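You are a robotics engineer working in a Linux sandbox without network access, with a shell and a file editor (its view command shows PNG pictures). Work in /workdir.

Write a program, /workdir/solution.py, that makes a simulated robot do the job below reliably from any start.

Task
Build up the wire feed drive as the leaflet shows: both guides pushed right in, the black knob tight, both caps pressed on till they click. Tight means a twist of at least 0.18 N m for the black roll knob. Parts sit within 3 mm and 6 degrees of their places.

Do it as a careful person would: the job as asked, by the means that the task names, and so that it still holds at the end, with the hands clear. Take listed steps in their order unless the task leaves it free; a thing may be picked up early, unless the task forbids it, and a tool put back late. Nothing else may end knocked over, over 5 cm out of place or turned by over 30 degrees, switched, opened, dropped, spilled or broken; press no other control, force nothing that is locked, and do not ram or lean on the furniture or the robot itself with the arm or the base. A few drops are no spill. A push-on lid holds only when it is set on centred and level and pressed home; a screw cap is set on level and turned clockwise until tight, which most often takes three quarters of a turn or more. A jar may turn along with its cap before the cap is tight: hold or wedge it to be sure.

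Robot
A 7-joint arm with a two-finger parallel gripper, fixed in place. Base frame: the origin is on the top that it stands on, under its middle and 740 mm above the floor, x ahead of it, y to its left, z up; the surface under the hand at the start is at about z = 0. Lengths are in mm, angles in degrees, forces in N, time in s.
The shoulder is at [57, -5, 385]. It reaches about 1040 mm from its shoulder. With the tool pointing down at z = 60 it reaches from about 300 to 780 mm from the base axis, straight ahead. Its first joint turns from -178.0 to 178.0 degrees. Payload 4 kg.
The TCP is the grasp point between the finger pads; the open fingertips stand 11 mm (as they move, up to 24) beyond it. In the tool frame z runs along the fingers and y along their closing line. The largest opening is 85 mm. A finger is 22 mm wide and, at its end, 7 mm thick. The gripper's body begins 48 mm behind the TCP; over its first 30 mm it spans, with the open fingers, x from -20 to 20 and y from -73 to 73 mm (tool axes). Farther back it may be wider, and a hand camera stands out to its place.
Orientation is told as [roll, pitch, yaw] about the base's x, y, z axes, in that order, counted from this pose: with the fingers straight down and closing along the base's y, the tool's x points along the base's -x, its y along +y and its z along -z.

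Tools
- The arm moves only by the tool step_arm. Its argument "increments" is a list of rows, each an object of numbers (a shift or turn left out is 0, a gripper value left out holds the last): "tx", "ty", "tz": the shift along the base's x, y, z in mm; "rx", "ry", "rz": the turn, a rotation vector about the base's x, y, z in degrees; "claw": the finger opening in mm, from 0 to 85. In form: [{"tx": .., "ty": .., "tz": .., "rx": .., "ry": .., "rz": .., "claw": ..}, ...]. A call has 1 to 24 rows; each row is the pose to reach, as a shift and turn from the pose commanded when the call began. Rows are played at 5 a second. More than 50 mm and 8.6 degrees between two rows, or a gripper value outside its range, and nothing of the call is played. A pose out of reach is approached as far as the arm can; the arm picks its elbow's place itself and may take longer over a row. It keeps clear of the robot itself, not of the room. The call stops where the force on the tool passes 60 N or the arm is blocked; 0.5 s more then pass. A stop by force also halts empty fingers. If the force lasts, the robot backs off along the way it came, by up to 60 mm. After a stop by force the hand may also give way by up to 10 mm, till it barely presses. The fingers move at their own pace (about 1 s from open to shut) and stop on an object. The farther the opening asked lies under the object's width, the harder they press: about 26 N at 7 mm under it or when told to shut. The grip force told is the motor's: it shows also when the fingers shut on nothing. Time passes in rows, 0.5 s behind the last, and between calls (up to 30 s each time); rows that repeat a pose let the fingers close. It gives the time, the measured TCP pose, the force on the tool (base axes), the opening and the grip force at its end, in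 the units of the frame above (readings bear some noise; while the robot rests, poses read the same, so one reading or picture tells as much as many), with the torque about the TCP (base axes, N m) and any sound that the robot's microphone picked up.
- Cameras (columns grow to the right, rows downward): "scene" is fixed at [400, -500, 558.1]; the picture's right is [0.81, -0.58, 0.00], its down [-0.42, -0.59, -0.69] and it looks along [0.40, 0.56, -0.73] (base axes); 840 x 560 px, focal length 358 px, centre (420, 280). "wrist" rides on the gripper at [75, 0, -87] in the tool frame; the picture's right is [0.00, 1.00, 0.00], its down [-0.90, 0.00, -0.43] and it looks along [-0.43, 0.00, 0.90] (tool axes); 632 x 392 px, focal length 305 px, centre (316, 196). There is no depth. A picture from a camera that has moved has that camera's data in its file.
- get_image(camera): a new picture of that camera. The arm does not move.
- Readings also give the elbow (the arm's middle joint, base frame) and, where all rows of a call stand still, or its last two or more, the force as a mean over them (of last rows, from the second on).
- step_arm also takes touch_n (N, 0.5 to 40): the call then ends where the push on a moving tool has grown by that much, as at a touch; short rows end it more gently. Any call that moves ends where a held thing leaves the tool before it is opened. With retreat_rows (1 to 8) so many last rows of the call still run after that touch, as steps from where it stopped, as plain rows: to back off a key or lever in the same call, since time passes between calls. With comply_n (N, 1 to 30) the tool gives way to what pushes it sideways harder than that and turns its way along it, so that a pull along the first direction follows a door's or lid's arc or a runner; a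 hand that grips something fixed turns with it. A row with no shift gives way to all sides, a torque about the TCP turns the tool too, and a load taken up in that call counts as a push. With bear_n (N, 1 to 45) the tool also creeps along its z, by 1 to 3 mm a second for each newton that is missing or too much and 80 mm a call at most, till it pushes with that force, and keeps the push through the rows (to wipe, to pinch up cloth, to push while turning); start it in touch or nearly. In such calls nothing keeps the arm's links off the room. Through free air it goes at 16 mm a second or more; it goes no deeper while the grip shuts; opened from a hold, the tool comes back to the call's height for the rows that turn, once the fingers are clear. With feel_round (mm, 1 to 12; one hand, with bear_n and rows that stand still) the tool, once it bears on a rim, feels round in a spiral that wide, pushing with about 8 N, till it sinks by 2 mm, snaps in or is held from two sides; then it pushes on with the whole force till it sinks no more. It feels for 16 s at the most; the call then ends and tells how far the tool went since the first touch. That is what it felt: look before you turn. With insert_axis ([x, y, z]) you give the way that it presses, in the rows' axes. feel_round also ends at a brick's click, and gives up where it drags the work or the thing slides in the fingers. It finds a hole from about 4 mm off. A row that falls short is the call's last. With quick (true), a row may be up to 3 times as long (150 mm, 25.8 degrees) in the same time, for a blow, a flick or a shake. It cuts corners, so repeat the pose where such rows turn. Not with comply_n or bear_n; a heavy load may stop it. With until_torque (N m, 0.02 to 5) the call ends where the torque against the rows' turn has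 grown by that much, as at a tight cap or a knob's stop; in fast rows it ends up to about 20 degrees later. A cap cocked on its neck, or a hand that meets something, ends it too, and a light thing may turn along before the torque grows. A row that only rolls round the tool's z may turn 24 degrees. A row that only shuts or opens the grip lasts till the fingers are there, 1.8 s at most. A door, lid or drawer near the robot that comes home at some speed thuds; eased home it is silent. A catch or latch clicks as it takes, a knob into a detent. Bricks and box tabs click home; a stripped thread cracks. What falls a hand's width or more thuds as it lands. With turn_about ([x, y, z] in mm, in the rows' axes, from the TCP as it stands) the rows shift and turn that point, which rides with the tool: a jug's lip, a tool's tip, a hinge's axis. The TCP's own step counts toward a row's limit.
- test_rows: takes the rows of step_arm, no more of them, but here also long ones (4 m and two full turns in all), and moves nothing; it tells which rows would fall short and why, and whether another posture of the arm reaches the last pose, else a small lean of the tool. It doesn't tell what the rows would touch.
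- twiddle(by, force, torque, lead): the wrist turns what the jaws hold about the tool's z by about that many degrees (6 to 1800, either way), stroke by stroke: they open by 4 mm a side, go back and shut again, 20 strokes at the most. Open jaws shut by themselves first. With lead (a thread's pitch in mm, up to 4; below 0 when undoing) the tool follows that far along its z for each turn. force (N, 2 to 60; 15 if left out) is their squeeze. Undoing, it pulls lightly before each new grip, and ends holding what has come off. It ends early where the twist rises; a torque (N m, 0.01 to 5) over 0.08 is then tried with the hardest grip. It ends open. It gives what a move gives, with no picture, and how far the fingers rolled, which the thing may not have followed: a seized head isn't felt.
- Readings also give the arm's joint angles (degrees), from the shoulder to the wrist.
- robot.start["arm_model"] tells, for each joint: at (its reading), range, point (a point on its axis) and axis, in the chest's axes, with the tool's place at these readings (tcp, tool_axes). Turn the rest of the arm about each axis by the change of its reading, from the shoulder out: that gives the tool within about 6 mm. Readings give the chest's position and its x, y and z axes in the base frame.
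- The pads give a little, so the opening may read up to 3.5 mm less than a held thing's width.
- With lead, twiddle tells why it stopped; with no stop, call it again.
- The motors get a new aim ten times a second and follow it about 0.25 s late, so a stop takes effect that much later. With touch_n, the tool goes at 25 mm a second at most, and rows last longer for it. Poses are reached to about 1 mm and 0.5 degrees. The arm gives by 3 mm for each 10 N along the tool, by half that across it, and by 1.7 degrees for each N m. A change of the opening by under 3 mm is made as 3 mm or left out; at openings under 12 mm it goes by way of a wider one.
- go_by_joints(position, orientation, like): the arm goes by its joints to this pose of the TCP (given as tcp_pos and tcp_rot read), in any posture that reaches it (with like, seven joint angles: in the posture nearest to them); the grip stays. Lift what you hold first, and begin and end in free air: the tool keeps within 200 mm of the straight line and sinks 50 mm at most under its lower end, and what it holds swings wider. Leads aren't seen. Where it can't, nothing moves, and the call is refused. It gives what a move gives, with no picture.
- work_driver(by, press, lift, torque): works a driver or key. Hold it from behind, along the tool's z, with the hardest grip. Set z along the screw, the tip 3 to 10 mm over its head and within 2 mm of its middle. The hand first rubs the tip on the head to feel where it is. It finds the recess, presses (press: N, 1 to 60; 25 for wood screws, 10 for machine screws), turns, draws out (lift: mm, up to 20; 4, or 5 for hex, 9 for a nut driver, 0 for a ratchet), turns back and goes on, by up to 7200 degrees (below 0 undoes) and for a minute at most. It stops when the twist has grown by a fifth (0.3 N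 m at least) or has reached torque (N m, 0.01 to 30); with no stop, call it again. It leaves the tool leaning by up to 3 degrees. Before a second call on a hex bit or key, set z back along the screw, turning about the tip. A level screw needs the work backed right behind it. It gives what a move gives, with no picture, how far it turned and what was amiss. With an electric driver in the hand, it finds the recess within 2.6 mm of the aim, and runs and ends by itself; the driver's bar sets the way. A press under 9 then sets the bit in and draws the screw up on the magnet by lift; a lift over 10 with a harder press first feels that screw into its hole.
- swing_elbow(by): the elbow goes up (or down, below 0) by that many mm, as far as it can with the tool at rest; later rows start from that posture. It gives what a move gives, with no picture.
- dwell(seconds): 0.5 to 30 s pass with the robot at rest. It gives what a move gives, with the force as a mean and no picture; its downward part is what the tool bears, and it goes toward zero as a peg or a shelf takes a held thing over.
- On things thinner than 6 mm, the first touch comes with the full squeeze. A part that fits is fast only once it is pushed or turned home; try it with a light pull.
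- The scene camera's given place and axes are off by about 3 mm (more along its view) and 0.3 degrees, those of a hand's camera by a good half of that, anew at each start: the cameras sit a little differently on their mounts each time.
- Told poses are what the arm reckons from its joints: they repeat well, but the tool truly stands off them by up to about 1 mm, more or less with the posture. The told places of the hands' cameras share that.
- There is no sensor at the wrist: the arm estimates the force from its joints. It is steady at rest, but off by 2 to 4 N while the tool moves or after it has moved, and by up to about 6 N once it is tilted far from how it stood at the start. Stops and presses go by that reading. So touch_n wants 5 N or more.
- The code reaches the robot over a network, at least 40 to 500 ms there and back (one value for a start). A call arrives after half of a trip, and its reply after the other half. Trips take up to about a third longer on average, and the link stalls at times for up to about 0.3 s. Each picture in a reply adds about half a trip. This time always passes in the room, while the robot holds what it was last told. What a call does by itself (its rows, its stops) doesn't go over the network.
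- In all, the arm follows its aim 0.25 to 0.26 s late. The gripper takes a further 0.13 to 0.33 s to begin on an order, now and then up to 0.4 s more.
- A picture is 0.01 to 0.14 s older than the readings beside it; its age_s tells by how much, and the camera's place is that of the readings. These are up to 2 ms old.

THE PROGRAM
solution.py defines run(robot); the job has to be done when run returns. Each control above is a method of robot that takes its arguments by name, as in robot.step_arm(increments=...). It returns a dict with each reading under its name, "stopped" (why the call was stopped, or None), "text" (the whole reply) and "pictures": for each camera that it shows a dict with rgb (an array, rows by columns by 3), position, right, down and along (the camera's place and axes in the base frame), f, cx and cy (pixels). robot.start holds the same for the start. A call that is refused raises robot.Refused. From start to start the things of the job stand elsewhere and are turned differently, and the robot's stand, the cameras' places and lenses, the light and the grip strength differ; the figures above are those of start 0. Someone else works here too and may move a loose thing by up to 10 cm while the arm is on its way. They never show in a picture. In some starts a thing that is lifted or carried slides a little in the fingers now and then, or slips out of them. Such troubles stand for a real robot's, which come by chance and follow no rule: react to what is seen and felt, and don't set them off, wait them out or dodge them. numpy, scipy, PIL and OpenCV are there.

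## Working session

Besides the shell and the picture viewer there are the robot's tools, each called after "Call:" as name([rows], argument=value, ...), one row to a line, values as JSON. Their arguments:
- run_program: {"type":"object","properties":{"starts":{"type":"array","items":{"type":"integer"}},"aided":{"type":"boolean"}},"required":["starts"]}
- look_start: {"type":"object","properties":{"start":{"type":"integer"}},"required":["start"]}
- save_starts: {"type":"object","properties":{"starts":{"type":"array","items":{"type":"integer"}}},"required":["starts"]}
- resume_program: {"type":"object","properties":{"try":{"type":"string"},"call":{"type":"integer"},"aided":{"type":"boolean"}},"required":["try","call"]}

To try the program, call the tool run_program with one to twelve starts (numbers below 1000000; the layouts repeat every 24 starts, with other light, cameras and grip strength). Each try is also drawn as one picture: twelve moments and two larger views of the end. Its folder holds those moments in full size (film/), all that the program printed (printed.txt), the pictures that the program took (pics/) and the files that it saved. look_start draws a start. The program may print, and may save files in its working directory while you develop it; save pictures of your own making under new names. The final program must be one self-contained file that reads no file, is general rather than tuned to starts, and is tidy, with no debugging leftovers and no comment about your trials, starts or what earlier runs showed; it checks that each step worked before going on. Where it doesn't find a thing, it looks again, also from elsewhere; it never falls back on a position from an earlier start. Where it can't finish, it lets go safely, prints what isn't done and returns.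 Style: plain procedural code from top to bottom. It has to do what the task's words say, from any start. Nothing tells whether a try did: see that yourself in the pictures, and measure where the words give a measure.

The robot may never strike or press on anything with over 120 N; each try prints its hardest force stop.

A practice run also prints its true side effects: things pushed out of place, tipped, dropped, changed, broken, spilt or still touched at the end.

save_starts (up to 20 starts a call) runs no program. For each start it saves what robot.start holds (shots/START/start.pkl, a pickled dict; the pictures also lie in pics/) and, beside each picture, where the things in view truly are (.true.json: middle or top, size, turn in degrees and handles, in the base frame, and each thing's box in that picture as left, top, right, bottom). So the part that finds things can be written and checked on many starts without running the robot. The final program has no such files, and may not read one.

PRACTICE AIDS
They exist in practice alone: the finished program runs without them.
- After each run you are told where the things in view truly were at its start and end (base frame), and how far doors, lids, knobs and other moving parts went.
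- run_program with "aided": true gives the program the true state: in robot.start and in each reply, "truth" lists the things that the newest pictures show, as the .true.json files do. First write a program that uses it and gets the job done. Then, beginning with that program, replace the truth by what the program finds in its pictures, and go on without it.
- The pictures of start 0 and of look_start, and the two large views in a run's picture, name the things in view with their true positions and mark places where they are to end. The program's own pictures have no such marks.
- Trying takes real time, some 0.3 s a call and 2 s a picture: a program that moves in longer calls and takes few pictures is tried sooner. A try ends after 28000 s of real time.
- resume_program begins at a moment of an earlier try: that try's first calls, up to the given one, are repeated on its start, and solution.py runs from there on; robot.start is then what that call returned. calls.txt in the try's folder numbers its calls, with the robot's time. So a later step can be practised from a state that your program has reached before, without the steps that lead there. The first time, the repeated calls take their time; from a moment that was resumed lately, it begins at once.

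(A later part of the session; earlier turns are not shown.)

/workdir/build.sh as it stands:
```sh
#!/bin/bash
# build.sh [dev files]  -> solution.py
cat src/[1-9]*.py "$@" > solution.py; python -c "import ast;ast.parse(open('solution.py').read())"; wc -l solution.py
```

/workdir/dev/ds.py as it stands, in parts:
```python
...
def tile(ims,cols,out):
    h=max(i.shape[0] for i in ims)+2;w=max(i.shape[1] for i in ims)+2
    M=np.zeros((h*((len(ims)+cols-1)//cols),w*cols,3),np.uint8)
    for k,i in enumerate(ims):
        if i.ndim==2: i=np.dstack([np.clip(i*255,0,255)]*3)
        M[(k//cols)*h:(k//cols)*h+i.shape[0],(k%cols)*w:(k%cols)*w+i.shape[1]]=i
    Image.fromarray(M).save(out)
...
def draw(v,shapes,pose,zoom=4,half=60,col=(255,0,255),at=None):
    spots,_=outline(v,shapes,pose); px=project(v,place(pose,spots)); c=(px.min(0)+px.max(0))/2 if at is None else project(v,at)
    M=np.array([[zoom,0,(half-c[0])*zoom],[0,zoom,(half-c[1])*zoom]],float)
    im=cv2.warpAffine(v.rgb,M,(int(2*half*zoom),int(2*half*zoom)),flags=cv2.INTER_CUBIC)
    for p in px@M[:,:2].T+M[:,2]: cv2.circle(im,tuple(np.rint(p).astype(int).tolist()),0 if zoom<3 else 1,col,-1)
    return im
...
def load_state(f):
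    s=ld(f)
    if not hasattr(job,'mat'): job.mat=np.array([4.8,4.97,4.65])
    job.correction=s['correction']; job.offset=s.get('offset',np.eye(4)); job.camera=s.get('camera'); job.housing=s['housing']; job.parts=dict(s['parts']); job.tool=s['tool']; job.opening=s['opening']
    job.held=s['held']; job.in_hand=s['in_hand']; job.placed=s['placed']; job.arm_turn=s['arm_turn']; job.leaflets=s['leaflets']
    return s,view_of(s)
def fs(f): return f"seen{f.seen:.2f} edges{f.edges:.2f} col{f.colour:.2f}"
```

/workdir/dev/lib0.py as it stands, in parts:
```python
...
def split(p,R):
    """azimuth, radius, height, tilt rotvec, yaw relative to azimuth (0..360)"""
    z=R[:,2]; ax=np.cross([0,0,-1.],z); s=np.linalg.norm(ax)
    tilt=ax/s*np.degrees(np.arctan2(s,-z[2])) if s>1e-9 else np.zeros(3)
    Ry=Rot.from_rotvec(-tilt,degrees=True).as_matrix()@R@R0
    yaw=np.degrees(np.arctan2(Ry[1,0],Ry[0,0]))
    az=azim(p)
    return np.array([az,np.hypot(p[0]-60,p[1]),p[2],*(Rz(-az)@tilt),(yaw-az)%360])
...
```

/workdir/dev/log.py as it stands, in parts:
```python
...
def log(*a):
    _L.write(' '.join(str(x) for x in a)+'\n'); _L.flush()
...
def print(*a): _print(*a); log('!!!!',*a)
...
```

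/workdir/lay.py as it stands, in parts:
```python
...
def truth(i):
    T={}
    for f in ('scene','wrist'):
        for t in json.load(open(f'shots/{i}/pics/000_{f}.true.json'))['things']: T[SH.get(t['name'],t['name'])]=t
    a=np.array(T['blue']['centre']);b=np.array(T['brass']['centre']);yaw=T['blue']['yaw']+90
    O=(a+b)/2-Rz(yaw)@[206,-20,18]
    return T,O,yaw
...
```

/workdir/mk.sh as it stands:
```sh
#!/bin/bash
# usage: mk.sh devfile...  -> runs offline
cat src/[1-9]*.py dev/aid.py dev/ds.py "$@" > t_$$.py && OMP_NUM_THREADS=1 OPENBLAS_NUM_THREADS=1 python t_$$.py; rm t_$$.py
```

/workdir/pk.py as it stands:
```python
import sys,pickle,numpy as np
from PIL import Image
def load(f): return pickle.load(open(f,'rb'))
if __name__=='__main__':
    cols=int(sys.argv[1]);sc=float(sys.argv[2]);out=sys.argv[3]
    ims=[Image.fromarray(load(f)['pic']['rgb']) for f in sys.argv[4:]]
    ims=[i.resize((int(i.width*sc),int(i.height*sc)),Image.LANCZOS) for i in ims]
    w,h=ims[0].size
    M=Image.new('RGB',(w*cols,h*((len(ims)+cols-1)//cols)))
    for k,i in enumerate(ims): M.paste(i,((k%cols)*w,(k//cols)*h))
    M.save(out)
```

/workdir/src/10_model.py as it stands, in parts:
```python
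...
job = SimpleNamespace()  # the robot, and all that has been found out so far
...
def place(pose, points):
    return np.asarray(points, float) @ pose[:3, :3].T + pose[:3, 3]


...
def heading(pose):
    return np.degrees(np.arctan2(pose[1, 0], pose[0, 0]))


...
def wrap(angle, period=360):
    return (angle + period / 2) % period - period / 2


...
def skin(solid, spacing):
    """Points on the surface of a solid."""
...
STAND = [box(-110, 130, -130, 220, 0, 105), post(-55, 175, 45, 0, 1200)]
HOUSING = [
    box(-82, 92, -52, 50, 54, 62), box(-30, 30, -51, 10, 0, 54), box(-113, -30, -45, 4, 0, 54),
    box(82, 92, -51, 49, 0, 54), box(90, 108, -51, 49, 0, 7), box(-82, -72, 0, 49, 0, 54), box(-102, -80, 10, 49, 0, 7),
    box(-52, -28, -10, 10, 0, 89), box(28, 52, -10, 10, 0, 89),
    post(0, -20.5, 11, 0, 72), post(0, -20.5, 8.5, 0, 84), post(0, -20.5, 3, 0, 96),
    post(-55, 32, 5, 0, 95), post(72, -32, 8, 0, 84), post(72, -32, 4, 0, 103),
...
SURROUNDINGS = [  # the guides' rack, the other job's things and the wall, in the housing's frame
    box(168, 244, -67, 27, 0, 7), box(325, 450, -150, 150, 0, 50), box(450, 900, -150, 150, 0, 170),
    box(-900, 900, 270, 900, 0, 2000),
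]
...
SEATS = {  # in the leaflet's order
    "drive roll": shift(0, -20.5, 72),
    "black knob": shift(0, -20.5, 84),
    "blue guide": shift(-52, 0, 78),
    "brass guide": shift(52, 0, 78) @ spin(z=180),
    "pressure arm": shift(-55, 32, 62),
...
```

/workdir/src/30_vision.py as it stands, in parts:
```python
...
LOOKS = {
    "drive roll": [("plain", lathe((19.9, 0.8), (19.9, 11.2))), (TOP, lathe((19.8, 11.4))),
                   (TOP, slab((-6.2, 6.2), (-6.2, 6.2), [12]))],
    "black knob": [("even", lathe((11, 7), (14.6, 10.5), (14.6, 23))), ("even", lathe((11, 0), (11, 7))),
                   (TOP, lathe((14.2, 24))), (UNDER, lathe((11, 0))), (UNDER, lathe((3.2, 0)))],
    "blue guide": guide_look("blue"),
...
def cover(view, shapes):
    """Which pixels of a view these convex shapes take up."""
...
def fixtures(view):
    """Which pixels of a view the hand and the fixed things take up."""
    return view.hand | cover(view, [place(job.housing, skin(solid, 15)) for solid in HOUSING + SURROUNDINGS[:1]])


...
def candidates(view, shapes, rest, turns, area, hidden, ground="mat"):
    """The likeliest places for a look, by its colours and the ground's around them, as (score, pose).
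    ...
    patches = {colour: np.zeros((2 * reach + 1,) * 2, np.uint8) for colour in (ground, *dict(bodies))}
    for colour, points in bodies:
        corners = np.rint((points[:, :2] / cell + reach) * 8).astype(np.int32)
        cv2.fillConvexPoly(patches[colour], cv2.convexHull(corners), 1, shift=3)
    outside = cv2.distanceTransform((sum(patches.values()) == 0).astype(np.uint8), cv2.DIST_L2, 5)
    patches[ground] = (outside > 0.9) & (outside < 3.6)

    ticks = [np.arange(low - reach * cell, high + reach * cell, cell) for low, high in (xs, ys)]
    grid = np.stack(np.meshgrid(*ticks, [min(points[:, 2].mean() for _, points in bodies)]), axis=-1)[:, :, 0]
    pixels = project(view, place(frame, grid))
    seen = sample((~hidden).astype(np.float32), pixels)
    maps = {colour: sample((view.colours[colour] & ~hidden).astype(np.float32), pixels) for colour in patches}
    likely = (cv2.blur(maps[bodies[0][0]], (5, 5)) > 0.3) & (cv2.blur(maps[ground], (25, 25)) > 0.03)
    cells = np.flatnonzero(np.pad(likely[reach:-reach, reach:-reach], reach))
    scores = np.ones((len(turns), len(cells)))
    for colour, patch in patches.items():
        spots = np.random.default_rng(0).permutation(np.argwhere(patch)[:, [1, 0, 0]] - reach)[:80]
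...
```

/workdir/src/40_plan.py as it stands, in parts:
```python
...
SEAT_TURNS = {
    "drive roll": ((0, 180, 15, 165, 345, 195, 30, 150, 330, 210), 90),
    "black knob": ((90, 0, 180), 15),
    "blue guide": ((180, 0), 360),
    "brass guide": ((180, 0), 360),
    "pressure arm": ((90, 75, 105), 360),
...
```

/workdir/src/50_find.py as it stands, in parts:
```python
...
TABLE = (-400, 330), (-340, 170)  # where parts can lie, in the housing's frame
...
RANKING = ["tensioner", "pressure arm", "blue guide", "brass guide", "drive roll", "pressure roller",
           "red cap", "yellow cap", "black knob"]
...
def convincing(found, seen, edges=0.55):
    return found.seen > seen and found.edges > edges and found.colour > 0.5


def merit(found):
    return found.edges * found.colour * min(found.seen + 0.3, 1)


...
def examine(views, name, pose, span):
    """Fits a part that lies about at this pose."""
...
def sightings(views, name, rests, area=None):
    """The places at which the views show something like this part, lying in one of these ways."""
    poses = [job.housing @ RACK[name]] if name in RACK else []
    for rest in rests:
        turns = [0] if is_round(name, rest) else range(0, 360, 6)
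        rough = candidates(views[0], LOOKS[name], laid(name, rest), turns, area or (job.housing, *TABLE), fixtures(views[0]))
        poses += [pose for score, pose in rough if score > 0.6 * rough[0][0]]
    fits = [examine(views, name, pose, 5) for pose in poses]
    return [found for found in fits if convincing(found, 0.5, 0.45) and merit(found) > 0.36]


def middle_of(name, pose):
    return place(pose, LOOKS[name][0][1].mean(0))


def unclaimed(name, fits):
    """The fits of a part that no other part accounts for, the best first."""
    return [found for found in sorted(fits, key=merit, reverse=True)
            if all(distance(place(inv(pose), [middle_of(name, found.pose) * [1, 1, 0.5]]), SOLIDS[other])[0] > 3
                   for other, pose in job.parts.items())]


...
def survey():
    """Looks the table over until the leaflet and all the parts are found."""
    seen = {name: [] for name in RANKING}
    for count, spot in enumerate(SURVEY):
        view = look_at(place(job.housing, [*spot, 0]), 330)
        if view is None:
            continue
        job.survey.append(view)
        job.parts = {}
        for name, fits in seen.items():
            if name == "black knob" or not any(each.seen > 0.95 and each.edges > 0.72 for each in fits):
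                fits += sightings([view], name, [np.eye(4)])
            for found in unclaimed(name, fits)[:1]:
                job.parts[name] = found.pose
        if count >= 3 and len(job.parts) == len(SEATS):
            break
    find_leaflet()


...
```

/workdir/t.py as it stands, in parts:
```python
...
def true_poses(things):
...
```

```bash
cd /workdir && cat > dev/t13.py <<'EOF'
import re
dirs=[d for a in os.environ.get('RUNS','019 020').split() for d in sorted(glob.glob(f'runs/{a}_start*'))]
for d in dirs:
    txt=open(d+'/log.txt').read(); part=txt[txt.index('SURVEY'):txt.index('leaflets')]
    seen={n:[] for n in RANKING}; truth={}; t0=time.time(); false=[]
    for k in re.findall(r'look (p\d+)',part):
        s,v=load_state(f'{d}/{k}.pkl'); truth.update(true_poses(s['truth'])); job.parts={}
        for name,fits in seen.items():
            if name == "black knob" or not any(each.seen > 0.95 and each.edges > 0.72 for each in fits):
                fits+=sightings([v],name,[np.eye(4)])
            for f in unclaimed(name,fits)[:1]: job.parts[name]=f.pose
    out=[]
    for n in SEATS:
        if n not in job.parts: out.append(f'{n}:MISSING'); continue
        if n not in truth: out.append(f'{n}:notruth'); continue
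        e=norm(middle_of(n,job.parts[n])-middle_of(n,truth[n])); y=wrap(heading(inv(truth[n])@job.parts[n]),SEAT_TURNS[n][1])*(SEAT_TURNS[n][1]>15)
        if e>5 or abs(y)>4: out.append(f'{n}:err{e:.1f} yaw{y:.0f}')
        good=[merit(f) for f in seen[n] if norm(middle_of(n,f.pose)-middle_of(n,truth[n]))<6]
        bad=[(merit(f),f) for f in seen[n] if min(norm(middle_of(n,f.pose)-middle_of(m,truth[m])) for m in truth)>25]
        if bad: false.append(f"{n} true{max(good,default=0):.2f} false{max(b[0] for b in bad):.2f}")
    print(d[5:],'%.0fs'%(time.time()-t0),out,false)
EOF
./mk.sh dev/t13.py
```

```text
019_start24 9s ['black knob:MISSING'] []
019_start25 13s ['drive roll:err2.1 yaw-5', 'pressure arm:err5.1 yaw-0'] []
019_start26 13s [] []
019_start27 8s [] []
020_start28 7s ['drive roll:err1.1 yaw6', 'black knob:MISSING'] []
020_start29 8s [] []
020_start31 7s [] []
020_start32 7s ['pressure arm:err223.0 yaw-9'] ['pressure arm true0.43 false0.43']
020_start37 11s [] []
020_start38 7s ['drive roll:err1.5 yaw-9'] []
020_start40 10s [] []
020_start44 14s [] []
```

```bash
cd /workdir && cat > dev/t14.py <<'EOF'
import re
ims=[]
for d,n in (('runs/019_start24','black knob'),('runs/020_start28','black knob'),('runs/020_start32','pressure arm')):
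    txt=open(d+'/log.txt').read(); part=txt[txt.index('SURVEY'):txt.index('leaflets')]
    for k in re.findall(r'look (p\d+)',part):
        s,v=load_state(f'{d}/{k}.pkl'); T=true_poses(s['truth']).get(n)
        rough=candidates(v,LOOKS[n],np.eye(4),[0] if 'knob' in n else range(0,360,6),(job.housing,*TABLE),fixtures(v))
        o=[]
        for sc,p in rough:
            f=examine([v],n,p,5); o.append(f"[{sc:.2f} d{norm(f.pose[:3,3]-T[:3,3]) if T is not None else -1:.0f} {fs(f)}]")
            if merit(f)>.3 and 'arm' in n: ims.append(draw(v,LOOKS[n],f.pose,zoom=1.5,half=100))
        if T is not None:
            f=examine([v],n,T,5); o.append('TRUE '+fs(f))
            if 'knob' in n and f.seen>.5:
                ims.append(draw(v,LOOKS[n],f.pose,zoom=5,half=30)); r=v.rgb; v.rgb=np.dstack([v.colours['even'],v.colours['mat'],v.colours['plain']]).astype(np.uint8)*255; ims.append(draw(v,LOOKS[n],f.pose,zoom=5,half=30)); v.rgb=r
        print(d[5:],k,*o)
tile(ims[:15],5,'v/a.png')
EOF
./mk.sh dev/t14.py
```

```text
019_start24 p006 [0.35 d481 seen0.57 edges0.06 col0.99] [0.34 d390 seen0.72 edges0.28 col0.38] [0.31 d485 seen1.00 edges0.05 col0.69] [0.31 d500 seen1.00 edges0.04 col0.69] TRUE seen0.00 edges0.00 col0.00
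019_start24 p007 [0.38 d378 seen1.00 edges0.22 col0.90] [0.36 d136 seen1.00 edges0.40 col0.74] [0.35 d96 seen0.43 edges0.18 col0.77] [0.30 d129 seen1.00 edges0.10 col0.32] TRUE seen0.00 edges0.00 col0.00
019_start24 p008 [0.77 d6 seen1.00 edges0.35 col0.77] [0.25 d134 seen1.00 edges0.34 col0.45] [0.22 d122 seen1.00 edges0.31 col0.44] [0.21 d130 seen1.00 edges0.14 col0.28] TRUE seen1.00 edges0.58 col0.74
019_start24 p009 [0.67 d14 seen0.62 edges0.22 col0.72] [0.48 d388 seen1.00 edges0.40 col0.66] [0.42 d390 seen1.00 edges0.20 col0.59] [0.36 d392 seen1.00 edges0.47 col0.68] TRUE seen0.78 edges0.60 col0.55
020_start28 p006 [0.73 d8 seen1.00 edges0.22 col0.70] [0.42 d185 seen0.60 edges0.20 col0.61] [0.32 d344 seen0.62 edges0.08 col0.86] [0.32 d415 seen1.00 edges0.06 col0.99] TRUE seen1.00 edges0.73 col0.63
020_start28 p007 [0.37 d301 seen1.00 edges0.26 col0.90] [0.34 d78 seen0.32 edges0.17 col0.72] [0.28 d317 seen1.00 edges0.11 col0.94] [0.28 d340 seen1.00 edges0.15 col0.33] TRUE seen0.07 edges0.54 col0.72
020_start28 p008 [0.73 d7 seen1.00 edges0.29 col0.74] [0.61 d203 seen0.49 edges0.06 col0.67] [0.43 d242 seen1.00 edges0.28 col0.77] [0.36 d204 seen0.92 edges0.18 col0.47] TRUE seen1.00 edges0.78 col0.70
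020_start28 p009 [0.84 d6 seen1.00 edges0.31 col0.76] [0.45 d191 seen1.00 edges0.31 col0.55] [0.42 d184 seen1.00 edges0.12 col0.55] [0.42 d203 seen1.00 edges0.16 col0.50] TRUE seen1.00 edges0.60 col0.71
020_start32 p006 [0.49 d427 seen1.00 edges0.34 col0.95] [0.49 d433 seen1.00 edges0.28 col0.67] [0.48 d438 seen1.00 edges0.31 col0.61] [0.46 d472 seen1.00 edges0.32 col0.82] TRUE seen0.00 edges0.00 col0.00
020_start32 p007 [0.48 d560 seen1.00 edges0.21 col0.56] [0.48 d390 seen0.67 edges0.11 col0.34] [0.47 d560 seen1.00 edges0.26 col0.68] [0.47 d447 seen0.95 edges0.23 col0.72] TRUE seen0.01 edges0.00 col0.00
020_start32 p008 [0.65 d212 seen0.67 edges0.49 col0.90] [0.62 d2 seen0.70 edges0.52 col0.83] [0.60 d102 seen0.50 edges0.20 col0.73] [0.58 d28 seen0.39 edges0.26 col0.66] TRUE seen0.70 edges0.50 col0.82
020_start32 p009 [0.44 d218 seen0.61 edges0.08 col0.29] [0.43 d107 seen0.57 edges0.10 col0.24] [0.42 d168 seen0.56 edges0.05 col0.27] [0.41 d217 seen0.79 edges0.06 col0.31] TRUE seen0.33 edges0.36 col0.50
```

View /workdir/v/a.png

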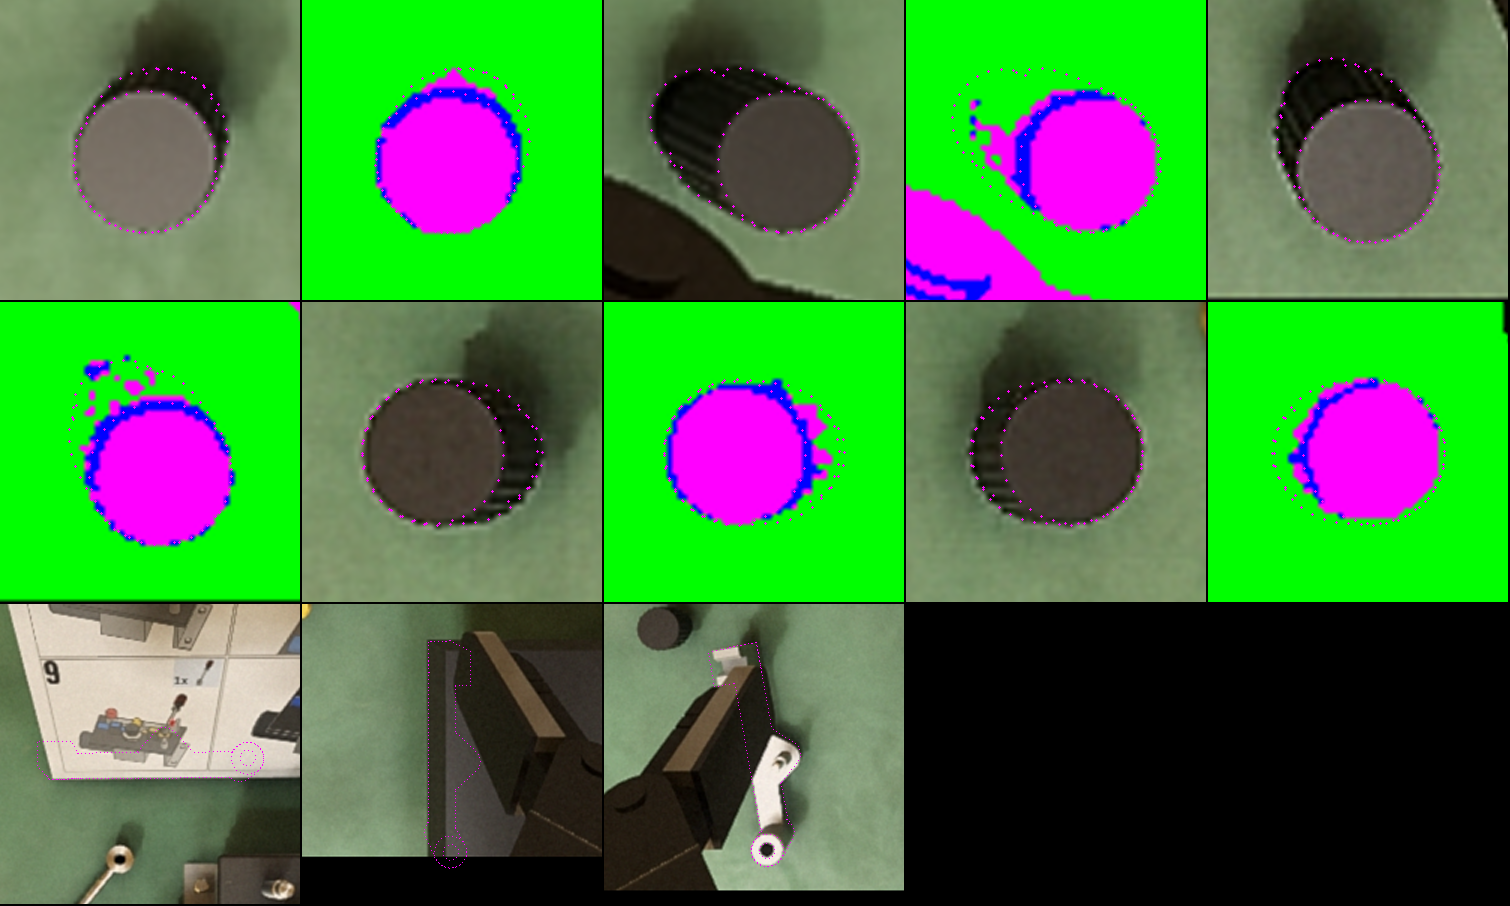

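```bash
cd /workdir && python - <<'EOF'
s=open('src/30_vision.py').read()
s=s.replace("np.meshgrid(*ticks, [min(points[:, 2].mean() for _, points in bodies)])","np.meshgrid(*ticks, [bodies[0][1][:, 2].mean()])")
s=s.replace("""    return view.hand | cover(view, [place(job.housing, skin(solid, 15)) for solid in HOUSING + SURROUNDINGS[:1]])""",
"""    shapes = [place(job.housing, skin(solid, 15)) for solid in HOUSING + SURROUNDINGS[:1]]
    return view.hand | cover(view, shapes + [skin(STAND[0], 30)])""")
open('src/30_vision.py','w').write(s)
s=open('src/50_find.py').read()
s=s.replace("fits = [examine(views, name, pose, 5) for pose in poses]","fits = [examine(views, name, pose, 8) for pose in poses]")
s=s.replace("""        job.parts = {}
        for name, fits in seen.items():""","""        job.parts, sure = {}, 0
        for name, fits in seen.items():""")
s=s.replace("""                job.parts[name] = found.pose
        if count >= 3 and len(job.parts) == len(SEATS):""","""                job.parts[name] = found.pose
                sure += convincing(found, 0.7)
        if count >= 3 and sure == len(SEATS):""")
open('src/50_find.py','w').write(s)
EOF
./mk.sh dev/t13.py
```

```text
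019_start24 10s [] []
019_start25 15s ['drive roll:err2.1 yaw-5', 'pressure arm:err5.1 yaw-0'] []
019_start26 14s [] []
019_start27 9s [] []
020_start28 8s ['drive roll:err1.1 yaw6'] []
020_start29 9s [] []
020_start31 8s [] []
020_start32 8s [] []
020_start37 13s [] []
020_start38 8s [] []
020_start40 11s [] []
020_start44 15s [] []
```

```bash
cd /workdir && ./build.sh dev/log.py
```

```text
1408 solution.py
```

Call:
run_program(starts=[27,32,44,40], aided=true)

```text
start 27: the program ran to its end; ended at 1116 s after 367 calls; force stops 0; side effects: none; picture: runs/023_start27/film.png
truly, at the start (base frame, mm): square-bored drive roll middle [661.0, 426.0, 6.0], turned -55.0 degrees; pressure arm middle [763.0, 343.0, 20.0], turned 80.0 degrees; pressure roller middle [606.0, 322.0, 6.0], turned 98.0 degrees; blue inlet guide middle [437.0, 6.0, 18.0], turned 135.0 degrees; brass outlet guide middle [397.0, 51.0, 18.0], turned -45.0 degrees; orange-knobbed tensioner middle [534.0, 393.0, 10.0], turned 148.0 degrees; black roll knob middle [472.0, 215.0, 12.0], turned -101.0 degrees; red pivot cap middle [405.0, 230.0, 8.0], turned -114.0 degrees; yellow axle cap middle [372.0, 193.0, 8.0], turned 156.0 degrees; feed drive leaflet middle [712.0, -23.0, 133.0], turned -135.0 degrees; torch leaflet middle [335.0, -363.0, 133.0], turned -135.0 degrees; light switch rocker middle [874.0, -25.0, 453.0], turned to 7.0 degrees (shut -7.0, open 7.0); red tray middle [269.0, -85.0, 12.0], turned -135.0 degrees
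truly, at the end (base frame, mm): square-bored drive roll middle [562.0, 173.0, 78.0], turned -139.0 degrees; pressure arm middle [588.0, 136.0, 82.0], turned -135.0 degrees; pressure roller middle [588.0, 149.0, 78.0], turned 18.0 degrees; blue inlet guide middle [609.0, 192.0, 78.0], turned 134.0 degrees; brass outlet guide middle [544.0, 126.0, 78.0], turned 135.0 degrees; orange-knobbed tensioner middle [540.0, 93.0, 94.0], turned -135.0 degrees; black roll knob middle [562.0, 173.0, 96.0], turned -121.0 degrees; red pivot cap middle [638.0, 175.0, 95.0], turned -144.0 degrees; yellow axle cap middle [588.0, 148.0, 93.0], turned 141.0 degrees; feed drive leaflet middle [712.0, -23.0, 133.0], turned -135.0 degrees; red tray middle [269.0, -85.0, 12.0], turned -135.0 degrees; light switch rocker middle [874.0, -25.0, 453.0], turned to 7.0 degrees (shut -7.0, open 7.0); cream swirl ring middle [173.0, -46.0, 8.0], turned -135.0 degrees
truly, parts that move: light switch rocker turns from -7 (shut) to 7 (open) degrees: 7 at the start, 7 to 7 on the way, 7 at the end
black knob: it doesn't get tight
black knob: it doesn't get tight
blue guide: it slipped out of the fingers
pressure roller: it slipped out of the fingers
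The wire feed drive is built up.

start 32: the program ran to its end; ended at 705 s after 246 calls; force stops 0; side effects: none; picture: runs/023_start32/film.png
truly, at the start (base frame, mm): square-bored drive roll middle [187.0, 606.0, 6.0], turned 92.0 degrees; pressure arm middle [59.0, 402.0, 20.0], turned 9.0 degrees; pressure roller middle [350.0, 287.0, 6.0], turned -144.0 degrees; blue inlet guide middle [305.0, 213.0, 18.0], turned -180.0 degrees; brass outlet guide middle [245.0, 217.0, 18.0], turned 0.0 degrees; orange-knobbed tensioner middle [304.0, 599.0, 10.0], turned 51.0 degrees; black roll knob middle [144.0, 473.0, 12.0], turned -63.0 degrees; red pivot cap middle [360.0, 396.0, 8.0], turned -150.0 degrees; yellow axle cap middle [136.0, 291.0, 8.0], turned -122.0 degrees; feed drive leaflet middle [501.0, 405.0, 133.0], turned -89.0 degrees
truly, at the end (base frame, mm): square-bored drive roll middle [274.0, 420.0, 78.0], turned -90.0 degrees; pressure arm middle [319.0, 412.0, 82.0], turned -90.0 degrees; pressure roller middle [350.0, 287.0, 6.0], turned -144.0 degrees; blue inlet guide middle [295.0, 466.0, 78.0], turned -174.0 degrees; brass outlet guide middle [295.0, 374.0, 78.0], turned 180.0 degrees; orange-knobbed tensioner middle [304.0, 599.0, 10.0], turned 51.0 degrees; black roll knob middle [274.0, 420.0, 96.0], turned -19.0 degrees; red pivot cap middle [360.0, 396.0, 8.0], turned -150.0 degrees; yellow axle cap middle [136.0, 291.0, 8.0], turned -122.0 degrees; feed drive leaflet middle [501.0, 405.0, 133.0], turned -89.0 degrees; red tray middle [250.0, 30.0, 12.0], turned -90.0 degrees
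blue guide: it has shifted in the fingers
pressure arm: it slipped out of the fingers
red cap: the fingers can't get at it
red cap: the fingers can't get at it
red cap: the fingers can't get at it
red cap: the fingers can't get at it
red cap: the fingers can't get at it
red cap: the fingers can't get at it
red cap: the fingers can't get at it
Not done: red cap, pressure roller, yellow cap, tensioner.

start 44: the program ran to its end; ended at 802 s after 309 calls; force stops 0; side effects: none; picture: runs/023_start44/film.png
truly, at the start (base frame, mm): square-bored drive roll middle [210.0, 410.0, 6.0], turned -91.0 degrees; pressure arm middle [138.0, 513.0, 20.0], turned -93.0 degrees; pressure roller middle [376.0, 347.0, 6.0], turned 83.0 degrees; blue inlet guide middle [305.0, 163.0, 18.0], turned -180.0 degrees; brass outlet guide middle [245.0, 167.0, 18.0], turned 0.0 degrees; orange-knobbed tensioner middle [283.0, 556.0, 10.0], turned 125.0 degrees; black roll knob middle [39.0, 430.0, 12.0], turned 59.0 degrees; red pivot cap middle [86.0, 351.0, 8.0], turned 45.0 degrees; yellow axle cap middle [149.0, 273.0, 8.0], turned -53.0 degrees; feed drive leaflet middle [514.0, 337.0, 133.0], turned -90.0 degrees; light switch rocker middle [635.0, 450.0, 453.0], turned to 7.0 degrees (shut -7.0, open 7.0); red tray middle [250.0, -20.0, 12.0], turned -90.0 degrees; torch leaflet middle [494.0, -170.0, 133.0], turned -90.0 degrees
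truly, at the end (base frame, mm): square-bored drive roll middle [274.0, 370.0, 78.0], turned -1.0 degrees; pressure arm middle [319.0, 362.0, 82.0], turned -90.0 degrees; pressure roller middle [311.0, 370.0, 78.0], turned 98.0 degrees; blue inlet guide middle [295.0, 416.0, 78.0], turned -94.0 degrees; brass outlet guide middle [295.0, 324.0, 78.0], turned -180.0 degrees; orange-knobbed tensioner middle [316.0, 298.0, 94.0], turned -90.0 degrees; black roll knob middle [274.0, 370.0, 96.0], turned 83.0 degrees; red pivot cap middle [327.0, 425.0, 95.0], turned 30.0 degrees; yellow axle cap middle [311.0, 370.0, 93.0], turned -67.0 degrees; feed drive leaflet middle [514.0, 337.0, 133.0], turned -90.0 degrees; red tray middle [250.0, -20.0, 12.0], turned -90.0 degrees; light switch rocker middle [635.0, 450.0, 453.0], turned to 7.0 degrees (shut -7.0, open 7.0); cream swirl ring middle [155.0, -60.0, 8.0], turned -90.0 degrees
truly, parts that move: light switch rocker turns from -7 (shut) to 7 (open) degrees: 7 at the start, 7 to 7 on the way, 7 at the end
drive roll: the arm stopped on its way: None
The wire feed drive is built up.

start 40: the program ran to its end; ended at 742 s after 275 calls; force stops 0; side effects: none; picture: runs/023_start40/film.png
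truly, at the start (base frame, mm): square-bored drive roll middle [249.0, 341.0, 6.0], turned 39.0 degrees; pressure arm middle [210.0, 577.0, 20.0], turned 2.0 degrees; pressure roller middle [96.0, 347.0, 6.0], turned -85.0 degrees; blue inlet guide middle [355.0, 213.0, 18.0], turned -180.0 degrees; brass outlet guide middle [295.0, 217.0, 18.0], turned 0.0 degrees; orange-knobbed tensioner middle [383.0, 686.0, 10.0], turned -36.0 degrees; black roll knob middle [269.0, 413.0, 12.0], turned -32.0 degrees; red pivot cap middle [210.0, 259.0, 8.0], turned 167.0 degrees; yellow axle cap middle [121.0, 289.0, 8.0], turned -28.0 degrees; feed drive leaflet middle [558.0, 456.0, 133.0], turned -90.0 degrees
truly, at the end (base frame, mm): square-bored drive roll middle [324.0, 420.0, 78.0], turned 90.0 degrees; pressure arm middle [369.0, 412.0, 82.0], turned -90.0 degrees; pressure roller middle [360.0, 420.0, 78.0], turned -116.0 degrees; blue inlet guide middle [345.0, 466.0, 78.0], turned -110.0 degrees; brass outlet guide middle [345.0, 374.0, 78.0], turned 0.0 degrees; orange-knobbed tensioner middle [366.0, 348.0, 94.0], turned -90.0 degrees; black roll knob middle [324.0, 420.0, 96.0], turned -32.0 degrees; red pivot cap middle [377.0, 475.0, 95.0], turned -178.0 degrees; yellow axle cap middle [360.0, 420.0, 93.0], turned 33.0 degrees; feed drive leaflet middle [558.0, 456.0, 133.0], turned -90.0 degrees; red tray middle [300.0, 30.0, 12.0], turned -90.0 degrees; cream swirl ring middle [205.0, -10.0, 8.0], turned -90.0 degrees
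The wire feed drive is built up.
```

```bash
cd /workdir && grep -A42 "^TIGHTEN" runs/023_start27/log.txt | cut -c1-170 | head -34; echo; grep -h "twiddle" runs/023_start{32,44,40}/log.txt; echo; grep -B8 -A3 "shifted" runs/023_start32/log.txt | cut -c1-190; grep -m1 -A12 "MOUNT red cap" runs/023_start32/log.txt | cut -c1-190; grep -B6 -A3 "stopped on its way" runs/023_start44/log.txt | cut -c1-190; grep -h "DROPPED\|sightings" runs/023*/log.txt | cut -c1-330
```

```text
TIGHTEN_KNOB t178 cpu27
    move {'touch_n': 8} to [0.0, -20.5, 119.8] t185.5 H[0.0, -20.4, 120.3] F[-0.3, -1.5, 2.4] w40.1  
    twiddle 1030.0 6 [0.31, 0.36, -0.16] None
    move {'touch_n': 8} to [0.0, -20.5, 119.8] t255.5 H[-0.1, -21.1, 119.2] F[1.1, -2.6, -0.2] w43.9  
    twiddle 0.0 0 [0.34, 0.54, -0.11] the grip shut on nothing
    move {'touch_n': 8} to [0.0, -20.5, 119.8] t276.3 H[8.3, -44.7, 110.9] F[-0.7, -1.1, 1.2] w0.0  stopped in row 4: TOUCH; the commanded pose now lies on the row's line
    twiddle 0.0 0 [0.41, 0.02, -0.19] the jaws are shut, and hold nothing
    move {'touch_n': 8} to [0.0, -20.5, 119.8] t281.1 H[10.2, -44.5, 110.4] F[-0.5, -0.7, 1.0] w0.0  stopped in row 6: TOUCH; the commanded pose now lies on the row's lin
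    twiddle 0.0 0 [0.21, 0.17, -0.02] the jaws are shut, and hold nothing
    move {'touch_n': 8} to [0.0, -20.5, 119.8] t285.3 H[12.2, -45.0, 110.5] F[-0.2, -1.5, 1.8] w0.0  stopped in row 4: TOUCH; the commanded pose now lies on the row's lin
    twiddle 0.0 0 [0.43, 0.2, -0.29] the jaws are shut, and hold nothing
    move {'touch_n': 8} to [0.0, -20.5, 119.8] t289.5 H[14.0, -45.4, 110.5] F[-0.7, -0.4, 2.0] w0.0  stopped in row 4: TOUCH; the commanded pose now lies on the row's lin
    twiddle 0.0 0 [0.22, 0.46, -0.17] the jaws are shut, and hold nothing
    move {'touch_n': 8} to [0.0, -20.5, 119.8] t293.7 H[14.6, -44.9, 110.0] F[-0.5, -1.6, 2.6] w0.0  stopped in row 4: TOUCH; the commanded pose now lies on the row's lin
    twiddle 0.0 0 [0.16, 0.13, -0.22] the jaws are shut, and hold nothing
    move {'touch_n': 8} to [0.0, -20.5, 119.8] t298.1 H[13.9, -43.8, 110.3] F[0.2, -0.7, 1.6] w0.0  stopped in row 5: TOUCH; the commanded pose now lies on the row's line
    twiddle 0.0 0 [0.18, 0.18, -0.11] the jaws are shut, and hold nothing
!!!! black knob: it doesn't get tight
MOUNT black knob t302 cpu27
  look p017 t302.0 H[13.1, -42.5, 165.5] F[0.5, -1.3, -1.4] w0.0  
  bearings 2 seen0.82 edges0.95 col1.00 [ 0.22  0.16 -0.08] turn -0.00
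  SIGHTED black knob seen1.00 edges0.58 col0.91 proud 4.6 yaw -0.0 TRUE [0.1, -20.3, 99.0] tool[2.8, 27.7, 65.8] yaw-10 tilt0
TIGHTEN_KNOB t302 cpu28
    move {'touch_n': 8} to [-0.0, -20.5, 119.8] t314.8 H[-0.0, -20.2, 119.8] F[0.9, -1.8, 2.9] w40.1  
    twiddle 1030.0 6 [0.28, 0.07, -0.24] None
    move {'touch_n': 8} to [-0.0, -20.5, 119.8] t384.4 H[-0.4, -20.0, 118.9] F[-0.1, 0.7, 2.7] w43.9  
    twiddle 47.0 1 [0.02, 0.15, -0.17] the grip shut on nothing
    move {'touch_n': 8} to [-0.0, -20.5, 119.8] t421.3 H[3.1, -47.5, 115.9] F[-1.4, -0.5, 3.6] w0.0  stopped in row 5: TOUCH; the commanded pose now lies on the row's lin
    twiddle 0.0 0 [0.26, 0.18, -0.21] the jaws are shut, and hold nothing
    move {'touch_n': 8} to [-0.0, -20.5, 119.8] t425.5 H[5.5, -47.9, 116.2] F[0.5, -1.4, 2.9] w0.0  stopped in row 4: TOUCH; the commanded pose now lies on the row's line
    twiddle 0.0 0 [0.3, 0.34, -0.24] the jaws are shut, and hold nothing
    move {'touch_n': 8} to [-0.0, -20.5, 119.8] t429.7 H[8.8, -47.2, 115.5] F[-0.1, -1.4, 2.3] w0.0  stopped in row 4: TOUCH; the commanded pose now lies on the row's lin
    twiddle 0.0 0 [0.3, 0.34, -0.21] the jaws are shut, and hold nothing
    move {'touch_n': 8} to [-0.0, -20.5, 119.8] t434.1 H[9.5, -46.8, 115.3] F[-1.4, 0.6, 2.5] w0.0  stopped in row 5: TOUCH; the commanded pose now lies on the row's line

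    twiddle 1030.0 6 [-0.14, 0.02, 0.14] None
    twiddle 700.0 5 [-0.07, -0.12, 0.03] None
    twiddle 429.0 6 [-0.14, 0.11, 0.17] the twist at the wrist rose to the torque asked for
    twiddle 2.0 2 [-0.02, -0.12, 0.13] the twist at the wrist rose to the torque asked for
    twiddle 1030.0 6 [-0.12, 0.14, -0.02] None
    twiddle 700.0 5 [0.1, 0.19, -0.03] None
    twiddle 430.0 5 [-0.05, 0.13, -0.13] the twist at the wrist rose to the torque asked for
    twiddle 172.0 4 [0.1, 0.24, -0.02] the twist at the wrist rose to the torque asked for
    twiddle 1030.0 6 [0.24, -0.05, -0.12] None
    twiddle 700.0 5 [0.18, 0.01, -0.19] None
    twiddle 481.0 6 [0.17, -0.17, -0.01] the twist at the wrist rose to the torque asked for
    twiddle 206.0 5 [0.29, -0.17, 0.01] the twist at the wrist rose to the torque asked for

  INHAND blue guide seen0.98 edges0.30 col0.62 [-0.03 -0.    2.67] [ 0. -0.  0.] TRUE [-83.8, 2.8, 88.2] tool[24.6, -2.9, 44.1] yaw-11 tilt34
  bearings 2 seen0.36 edges0.92 col0.99 [ 0.18 -0.07  1.33] turn -0.00
    move {'touch_n': 8} to [-107.7, 0.0, 103.7] t406.1 H[-113.4, 0.4, 109.1] F[1.0, 7.4, 6.4] w14.8  
    move {'touch_n': 7} to [-86.3, -0.3, 100.4] t407.5 H[-112.9, 0.0, 109.5] F[-0.3, 1.1, 2.8] w14.8  stopped in row 4: TOUCH; the commanded pose now lies on the row's line
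    move {} to [-110.7, 0.0, 103.7] t408.7 H[-114.5, -0.1, 107.1] F[-0.2, 5.0, 4.7] w14.8  
  look p023 t409.6 H[-107.4, 0.0, 138.9] F[-0.1, 0.7, 0.4] w14.8  
  INHAND blue guide seen0.88 edges0.36 col0.75 [ 2.6  -0.29  0.  ] [-0.  0. -0.] TRUE [-76.8, 0.8, 101.2] tool[30.6, -0.7, 37.7] yaw-14 tilt52
  INHAND blue guide seen0.87 edges0.32 col0.74 [ 0.06 -0.35 -2.19] [-0.  0. -0.] TRUE [-76.8, 0.8, 101.2] tool[30.6, -0.7, 37.7] yaw-14 tilt52
!!!! blue guide: it has shifted in the fingers
SET_DOWN t411 cpu22
    move {'touch_n': 6} to [-71.9, -126.9, 28.3] t416.5 H[-72.0, -126.9, 29.9] F[-0.4, 1.1, 5.2] w14.8  
MOUNT blue guide t419 cpu23
MOUNT red cap t621 cpu38
TAKE red cap t621 cpu38
  grip tier=0 turn90 w22 tilt0 room-3.0 open29 at [23.8, 65.7, 0.4] slant0
!!!! red cap: the fingers can't get at it
MOUNT red cap t621 cpu47
SEARCH red cap t621 cpu47
  look p041 t647.7 H[24.0, 35.6, 158.8] F[-0.6, -0.7, 1.8] w85.0  
  sightings red cap 1 [([23.9, 66.2, 16.0], 180, 'seen1.00 edges0.57 col1.00'), ([23.9, 66.4, -0.0], 0, 'seen1.00 edges0.49 col1.00'), ([24.1, 57.8, 11.0], 90, 'seen1.00 edges0.50 col0.97')]
  sightings red cap 1 [([23.9, 66.2, 16.4], 180, 'seen1.00 edges0.55 col1.00'), ([23.9, 66.3, 0.4], 0, 'seen1.00 edges0.47 col1.00'), ([24.6, 58.0, 11.4], 90, 'seen1.00 edges0.47 col0.98')] 
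TAKE red cap t648 cpu48
  grip tier=3 turn180 w22 tilt15 room-2.6 open29 at [23.9, 66.2, 16.4] slant180
!!!! red cap: the fingers can't get at it
MOUNT red cap t648 cpu55
TAKE drive roll t76 cpu16
  grip tier=0 turn270 w40 tilt0 room6.4 open54 at [-40.3, -83.8, 0.0] slant0
  look p011 t85.6 H[-39.8, -84.0, 78.3] F[-0.4, 1.5, 0.1] w54.4  
  examine drive roll seen0.72 edges0.84 col1.00 moved [ 0.1 -1.3] -2 TRUE [-39.3, -85.0, 6.0] tool[-1.0, 0.6, 72.3] yaw-1 tilt0
    move {'touch_n': 8} to [-40.2, -85.1, 23.8] t90.3 H[-40.3, -85.0, 24.0] F[-0.3, 1.5, 1.0] w54.4  
PUT_ON_PIN drive roll t94 cpu18
!!!! drive roll: the arm stopped on its way: None
SET_DOWN t100 cpu18
    move {'touch_n': 6} to [20.0, -120.1, 19.0] t108.1 H[19.4, -119.9, 23.8] F[-0.6, 0.1, 0.0] w40.0  stopped in row 13: TOUCH; the commanded pose now lies on the row's lin
MOUNT drive roll t111 cpu19
  DROPPED blue guide from [142.3, 7.7, 128.6] TRUE [285.3, -0.2, 8.1] tool[-45.7, 141.5, 146.6] yaw-117 tilt90
  sightings blue guide 1 [([280.2, 2.8, 7.5], 0, 'seen1.00 edges0.74 col0.96')] TRUE [285.3, -0.2, 8.1] tool[-45.7, 141.5, 146.6] yaw-117 tilt90
  sightings blue guide 2 [([280.4, 2.5, 7.6], 0, 'seen1.00 edges0.88 col0.97')] TRUE [285.3, -0.2, 8.1] tool[10.4, 9.7, 91.3] yaw-117 tilt90
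  sightings pressure roller 1 [([-94.6, -101.8, 0.0], 0, 'seen1.00 edges0.86 col0.91'), ([-104.1, -97.9, 14.7], 90, 'seen1.00 edges0.56 col0.89'), ([-94.0, -95.1, 14.7], 90, 'seen1.00 edges0.55 col0.83')] 
  sightings pressure roller 2 [([-94.6, -102.4, 0.1], 0, 'seen1.00 edges0.86 col0.98')] 
  DROPPED pressure roller from [-136.7, -94.8, 35.7] TRUE [0.5, 14.9, 115.1] tool[4.2, -0.7, 20.5] yaw153 tilt180
  sightings tensioner 1 [] TRUE [-28.0, -297.5, 9.9] tool[-120.0, 158.1, 108.4] yaw-94 tilt0
  sightings tensioner 1 [([-82.1, -293.3, 0.0], 0, 'seen1.00 edges0.66 col0.72')] TRUE [-28.0, -297.5, 9.9] tool[29.9, -158.9, 222.5] yaw-94 tilt0
  sightings tensioner 2 [([-81.2, -294.0, -0.1], 0, 'seen1.00 edges0.64 col0.86'), ([-80.0, -283.0, 9.9], 90, 'seen1.00 edges0.51 col0.81')] TRUE [-28.0, -297.5, 9.9] tool[-50.9, -3.6, 62.8] yaw-94 tilt0
  DROPPED pressure arm from [21.4, -299.7, 34.9] TRUE [24.6, -235.0, 20.2] tool[-91.0, -3.8, 110.5] yaw103 tilt0
  sightings pressure arm 1 [([31.2, -299.0, 0.0], 0, 'seen1.00 edges0.87 col0.99'), ([30.9, -299.8, 25.7], 173, 'seen1.00 edges0.60 col0.86'), ([28.0, -284.2, 0.0], 0, 'seen0.94 edges0.49 col0.88')] TRUE [24.6, -235.0, 20.2] tool[-91.0, -3.8, 110.5] yaw103 tilt0
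  sightings pressure arm 2 [([31.3, -298.6, 0.2], 0, 'seen0.98 edges0.70 col0.98')] TRUE [24.6, -235.0, 20.2] tool[8.1, 2.4, 73.5] yaw103 tilt0
  sightings red cap 1 [([23.9, 66.2, 16.0], 180, 'seen1.00 edges0.57 col1.00'), ([23.9, 66.4, -0.0], 0, 'seen1.00 edges0.49 col1.00'), ([24.1, 57.8, 11.0], 90, 'seen1.00 edges0.50 col0.97')] TRUE [23.8, 65.3, 8.4] tool[-38.5, -0.9, 148.4] yaw-60 tilt0
  sightings red cap 1 [([23.9, 66.2, 16.4], 180, 'seen1.00 edges0.55 col1.00'), ([23.9, 66.3, 0.4], 0, 'seen1.00 edges0.47 col1.00'), ([24.6, 58.0, 11.4], 90, 'seen1.00 edges0.47 col0.98')] TRUE [23.8, 65.3, 8.4] tool[-38.5, -0.9, 148.4] yaw-60 tilt0
  sightings red cap 1 [([23.9, 66.3, 16.0], 180, 'seen1.00 edges0.52 col0.99'), ([23.9, 66.3, -0.0], 0, 'seen1.00 edges0.48 col1.00'), ([22.0, 58.0, 11.0], 90, 'seen1.00 edges0.46 col0.98')] TRUE [23.8, 65.3, 8.4] tool[-38.7, -0.6, 148.7] yaw-60 tilt0
  sightings red cap 1 [([23.9, 66.3, 16.4], 180, 'seen1.00 edges0.55 col0.99'), ([23.9, 66.3, 0.4], 0, 'seen1.00 edges0.49 col1.00'), ([22.0, 58.0, 11.4], 90, 'seen1.00 edges0.46 col0.97')] TRUE [23.8, 65.3, 8.4] tool[-38.7, -0.6, 148.7] yaw-60 tilt0
  sightings red cap 1 [([23.9, 66.5, 16.0], 180, 'seen1.00 edges0.54 col1.00'), ([23.9, 66.5, -0.0], 0, 'seen1.00 edges0.46 col1.00')] TRUE [23.8, 65.3, 8.4] tool[-38.7, -0.6, 148.7] yaw-60 tilt0
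  sightings red cap 1 [([23.9, 66.5, 16.4], 180, 'seen1.00 edges0.55 col1.00'), ([23.9, 66.5, 0.4], 0, 'seen1.00 edges0.48 col1.00'), ([24.8, 57.6, 11.4], 90, 'seen1.00 edges0.50 col0.96')] TRUE [23.8, 65.3, 8.4] tool[-38.7, -0.6, 148.7] yaw-60 tilt0
  sightings red cap 1 [([24.2, 66.1, 16.0], 180, 'seen1.00 edges0.55 col1.00'), ([24.1, 66.1, -0.0], 0, 'seen1.00 edges0.52 col1.00')] TRUE [23.8, 65.3, 8.4] tool[-39.9, -0.9, 147.9] yaw-60 tilt0
  sightings red cap 1 [([24.1, 66.1, 16.4], 180, 'seen1.00 edges0.56 col1.00'), ([24.1, 66.2, 0.4], 0, 'seen1.00 edges0.50 col1.00')] TRUE [23.8, 65.3, 8.4] tool[-39.9, -0.9, 147.9] yaw-60 tilt0
  sightings red cap 1 [([24.1, 66.1, 16.0], 180, 'seen1.00 edges0.49 col1.00'), ([24.1, 66.3, -0.0], 0, 'seen1.00 edges0.48 col1.00'), ([24.8, 57.8, 11.0], 90, 'seen1.00 edges0.46 col0.97')] TRUE [23.8, 65.3, 8.4] tool[-38.7, -0.7, 148.6] yaw-60 tilt0
  sightings red cap 1 [([24.1, 66.2, 16.4], 180, 'seen1.00 edges0.51 col1.00'), ([24.1, 66.2, 0.4], 0, 'seen1.00 edges0.50 col1.00'), ([24.8, 58.0, 11.4], 90, 'seen1.00 edges0.47 col0.97')] TRUE [23.8, 65.3, 8.4] tool[-38.7, -0.7, 148.6] yaw-60 tilt0
  sightings red cap 1 [([24.2, 66.3, 16.0], 180, 'seen1.00 edges0.52 col1.00'), ([24.2, 66.3, -0.0], 0, 'seen1.00 edges0.49 col1.00'), ([-215.0, -34.5, -0.0], 0, 'seen0.70 edges0.48 col0.84')] TRUE [23.8, 65.3, 8.4] tool[-38.8, -0.7, 148.6] yaw-60 tilt0
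  sightings red cap 1 [([24.2, 66.3, 16.4], 180, 'seen1.00 edges0.51 col1.00'), ([24.2, 66.3, 0.4], 0, 'seen1.00 edges0.49 col1.00')] TRUE [23.8, 65.3, 8.4] tool[-38.8, -0.7, 148.6] yaw-60 tilt0
```

```bash
cd /workdir && grep -n -B2 -A3 twiddle runs/023_start27/calls.txt | cut -c1-260 | head -12; echo; grep -B12 -m1 "INHAND blue guide seen0.98 edges0.30" runs/023_start32/log.txt | cut -c1-190;  grep -m1 leaflets runs/023_start32/log.txt; awk '$0~/go_by_joints/' runs/023_start44/calls.txt | sed -n 10,16p | cut -c1-260; python pk.py 3 0.8 v/a.png runs/023_start32/p02[123].pkl runs/023_start32/p041.pkl runs/023_start44/p011.pkl runs/023_start27/p017.pkl
```

```text
70-70 182.3 s go_by_joints
71-71 185.5 s step_arm
72:72 252.9 s twiddle
73-73 255.5 s step_arm
74:74 274.7 s twiddle
75-75 276.3 s step_arm
76:76 278.9 s twiddle
77-77 281.1 s step_arm
78:78 283.6 s twiddle
79-79 285.3 s step_arm
80:80 287.8 s twiddle
81-81 289.5 s step_arm

  look p020 t380.4 H[-0.4, -21.2, 176.1] F[0.1, 0.4, 1.3] w44.5  
  bearings 2 seen1.00 edges0.92 col0.97 [-0.27  0.61 -0.18] turn -0.00
  SIGHTED black knob seen1.00 edges0.56 col0.87 proud 0.6 yaw -0.0 TRUE [0.2, -21.0, 96.2] tool[0.6, 0.3, 80.1] yaw71 tilt0
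MOUNT blue guide t380 cpu21
TAKE blue guide t380 cpu21
  grip tier=0 turn180 w15 tilt0 room7.3 open29 at [201.5, 10.5, 18.4] slant0
  look p021 t389.7 H[187.4, 10.9, 92.3] F[-0.4, 0.2, 1.7] w29.2  
  examine blue guide seen1.00 edges0.85 col0.90 moved [ 0.1 -0.2] 1 TRUE [207.1, 10.3, 18.2] tool[19.8, 0.1, 74.1] yaw-90 tilt90
    move {'touch_n': 8} to [187.6, 10.3, 37.7] t393.7 H[187.9, 9.9, 37.4] F[0.0, -0.5, 1.1] w29.2  
PUT_IN_BORE blue guide t397 cpu22
  look p022 t403.1 H[-108.3, 0.0, 132.3] F[0.1, 0.7, 2.9] w15.2  
  INHAND blue guide seen0.85 edges0.19 col0.60 [ 4.66 -0.25  0.  ] [ 0. -0.  0.] TRUE [-83.8, 2.8, 88.2] tool[24.6, -2.9, 44.1] yaw-11 tilt34
  INHAND blue guide seen0.98 edges0.30 col0.62 [-0.03 -0.    2.67] [ 0. -0.  0.] TRUE [-83.8, 2.8, 88.2] tool[24.6, -2.9, 44.1] yaw-11 tilt34
  leaflets [([14.1, 108.3, 0.0], 1)] parts {'tensioner': [-145.7, 50.2], 'pressure arm': [20.7, -299.0], 'blue guide': [201.2, 10.6], 'brass guide': [208.7, -49.8], 'drive roll': [-186.4, -108.2], 'pressure roller': [132.9, 55.7], 'red cap': [23.7, 65.5], 'yellow cap': [129.3, -159.2], 'black knob': [-52.4, -151.1]}
21 75.5 s go_by_joints
24 85.6 s go_by_joints
30 99.1 s go_by_joints
32 104.9 s go_by_joints
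37 114.1 s go_by_joints
43 126.7 s go_by_joints
44 128.1 s go_by_joints
```

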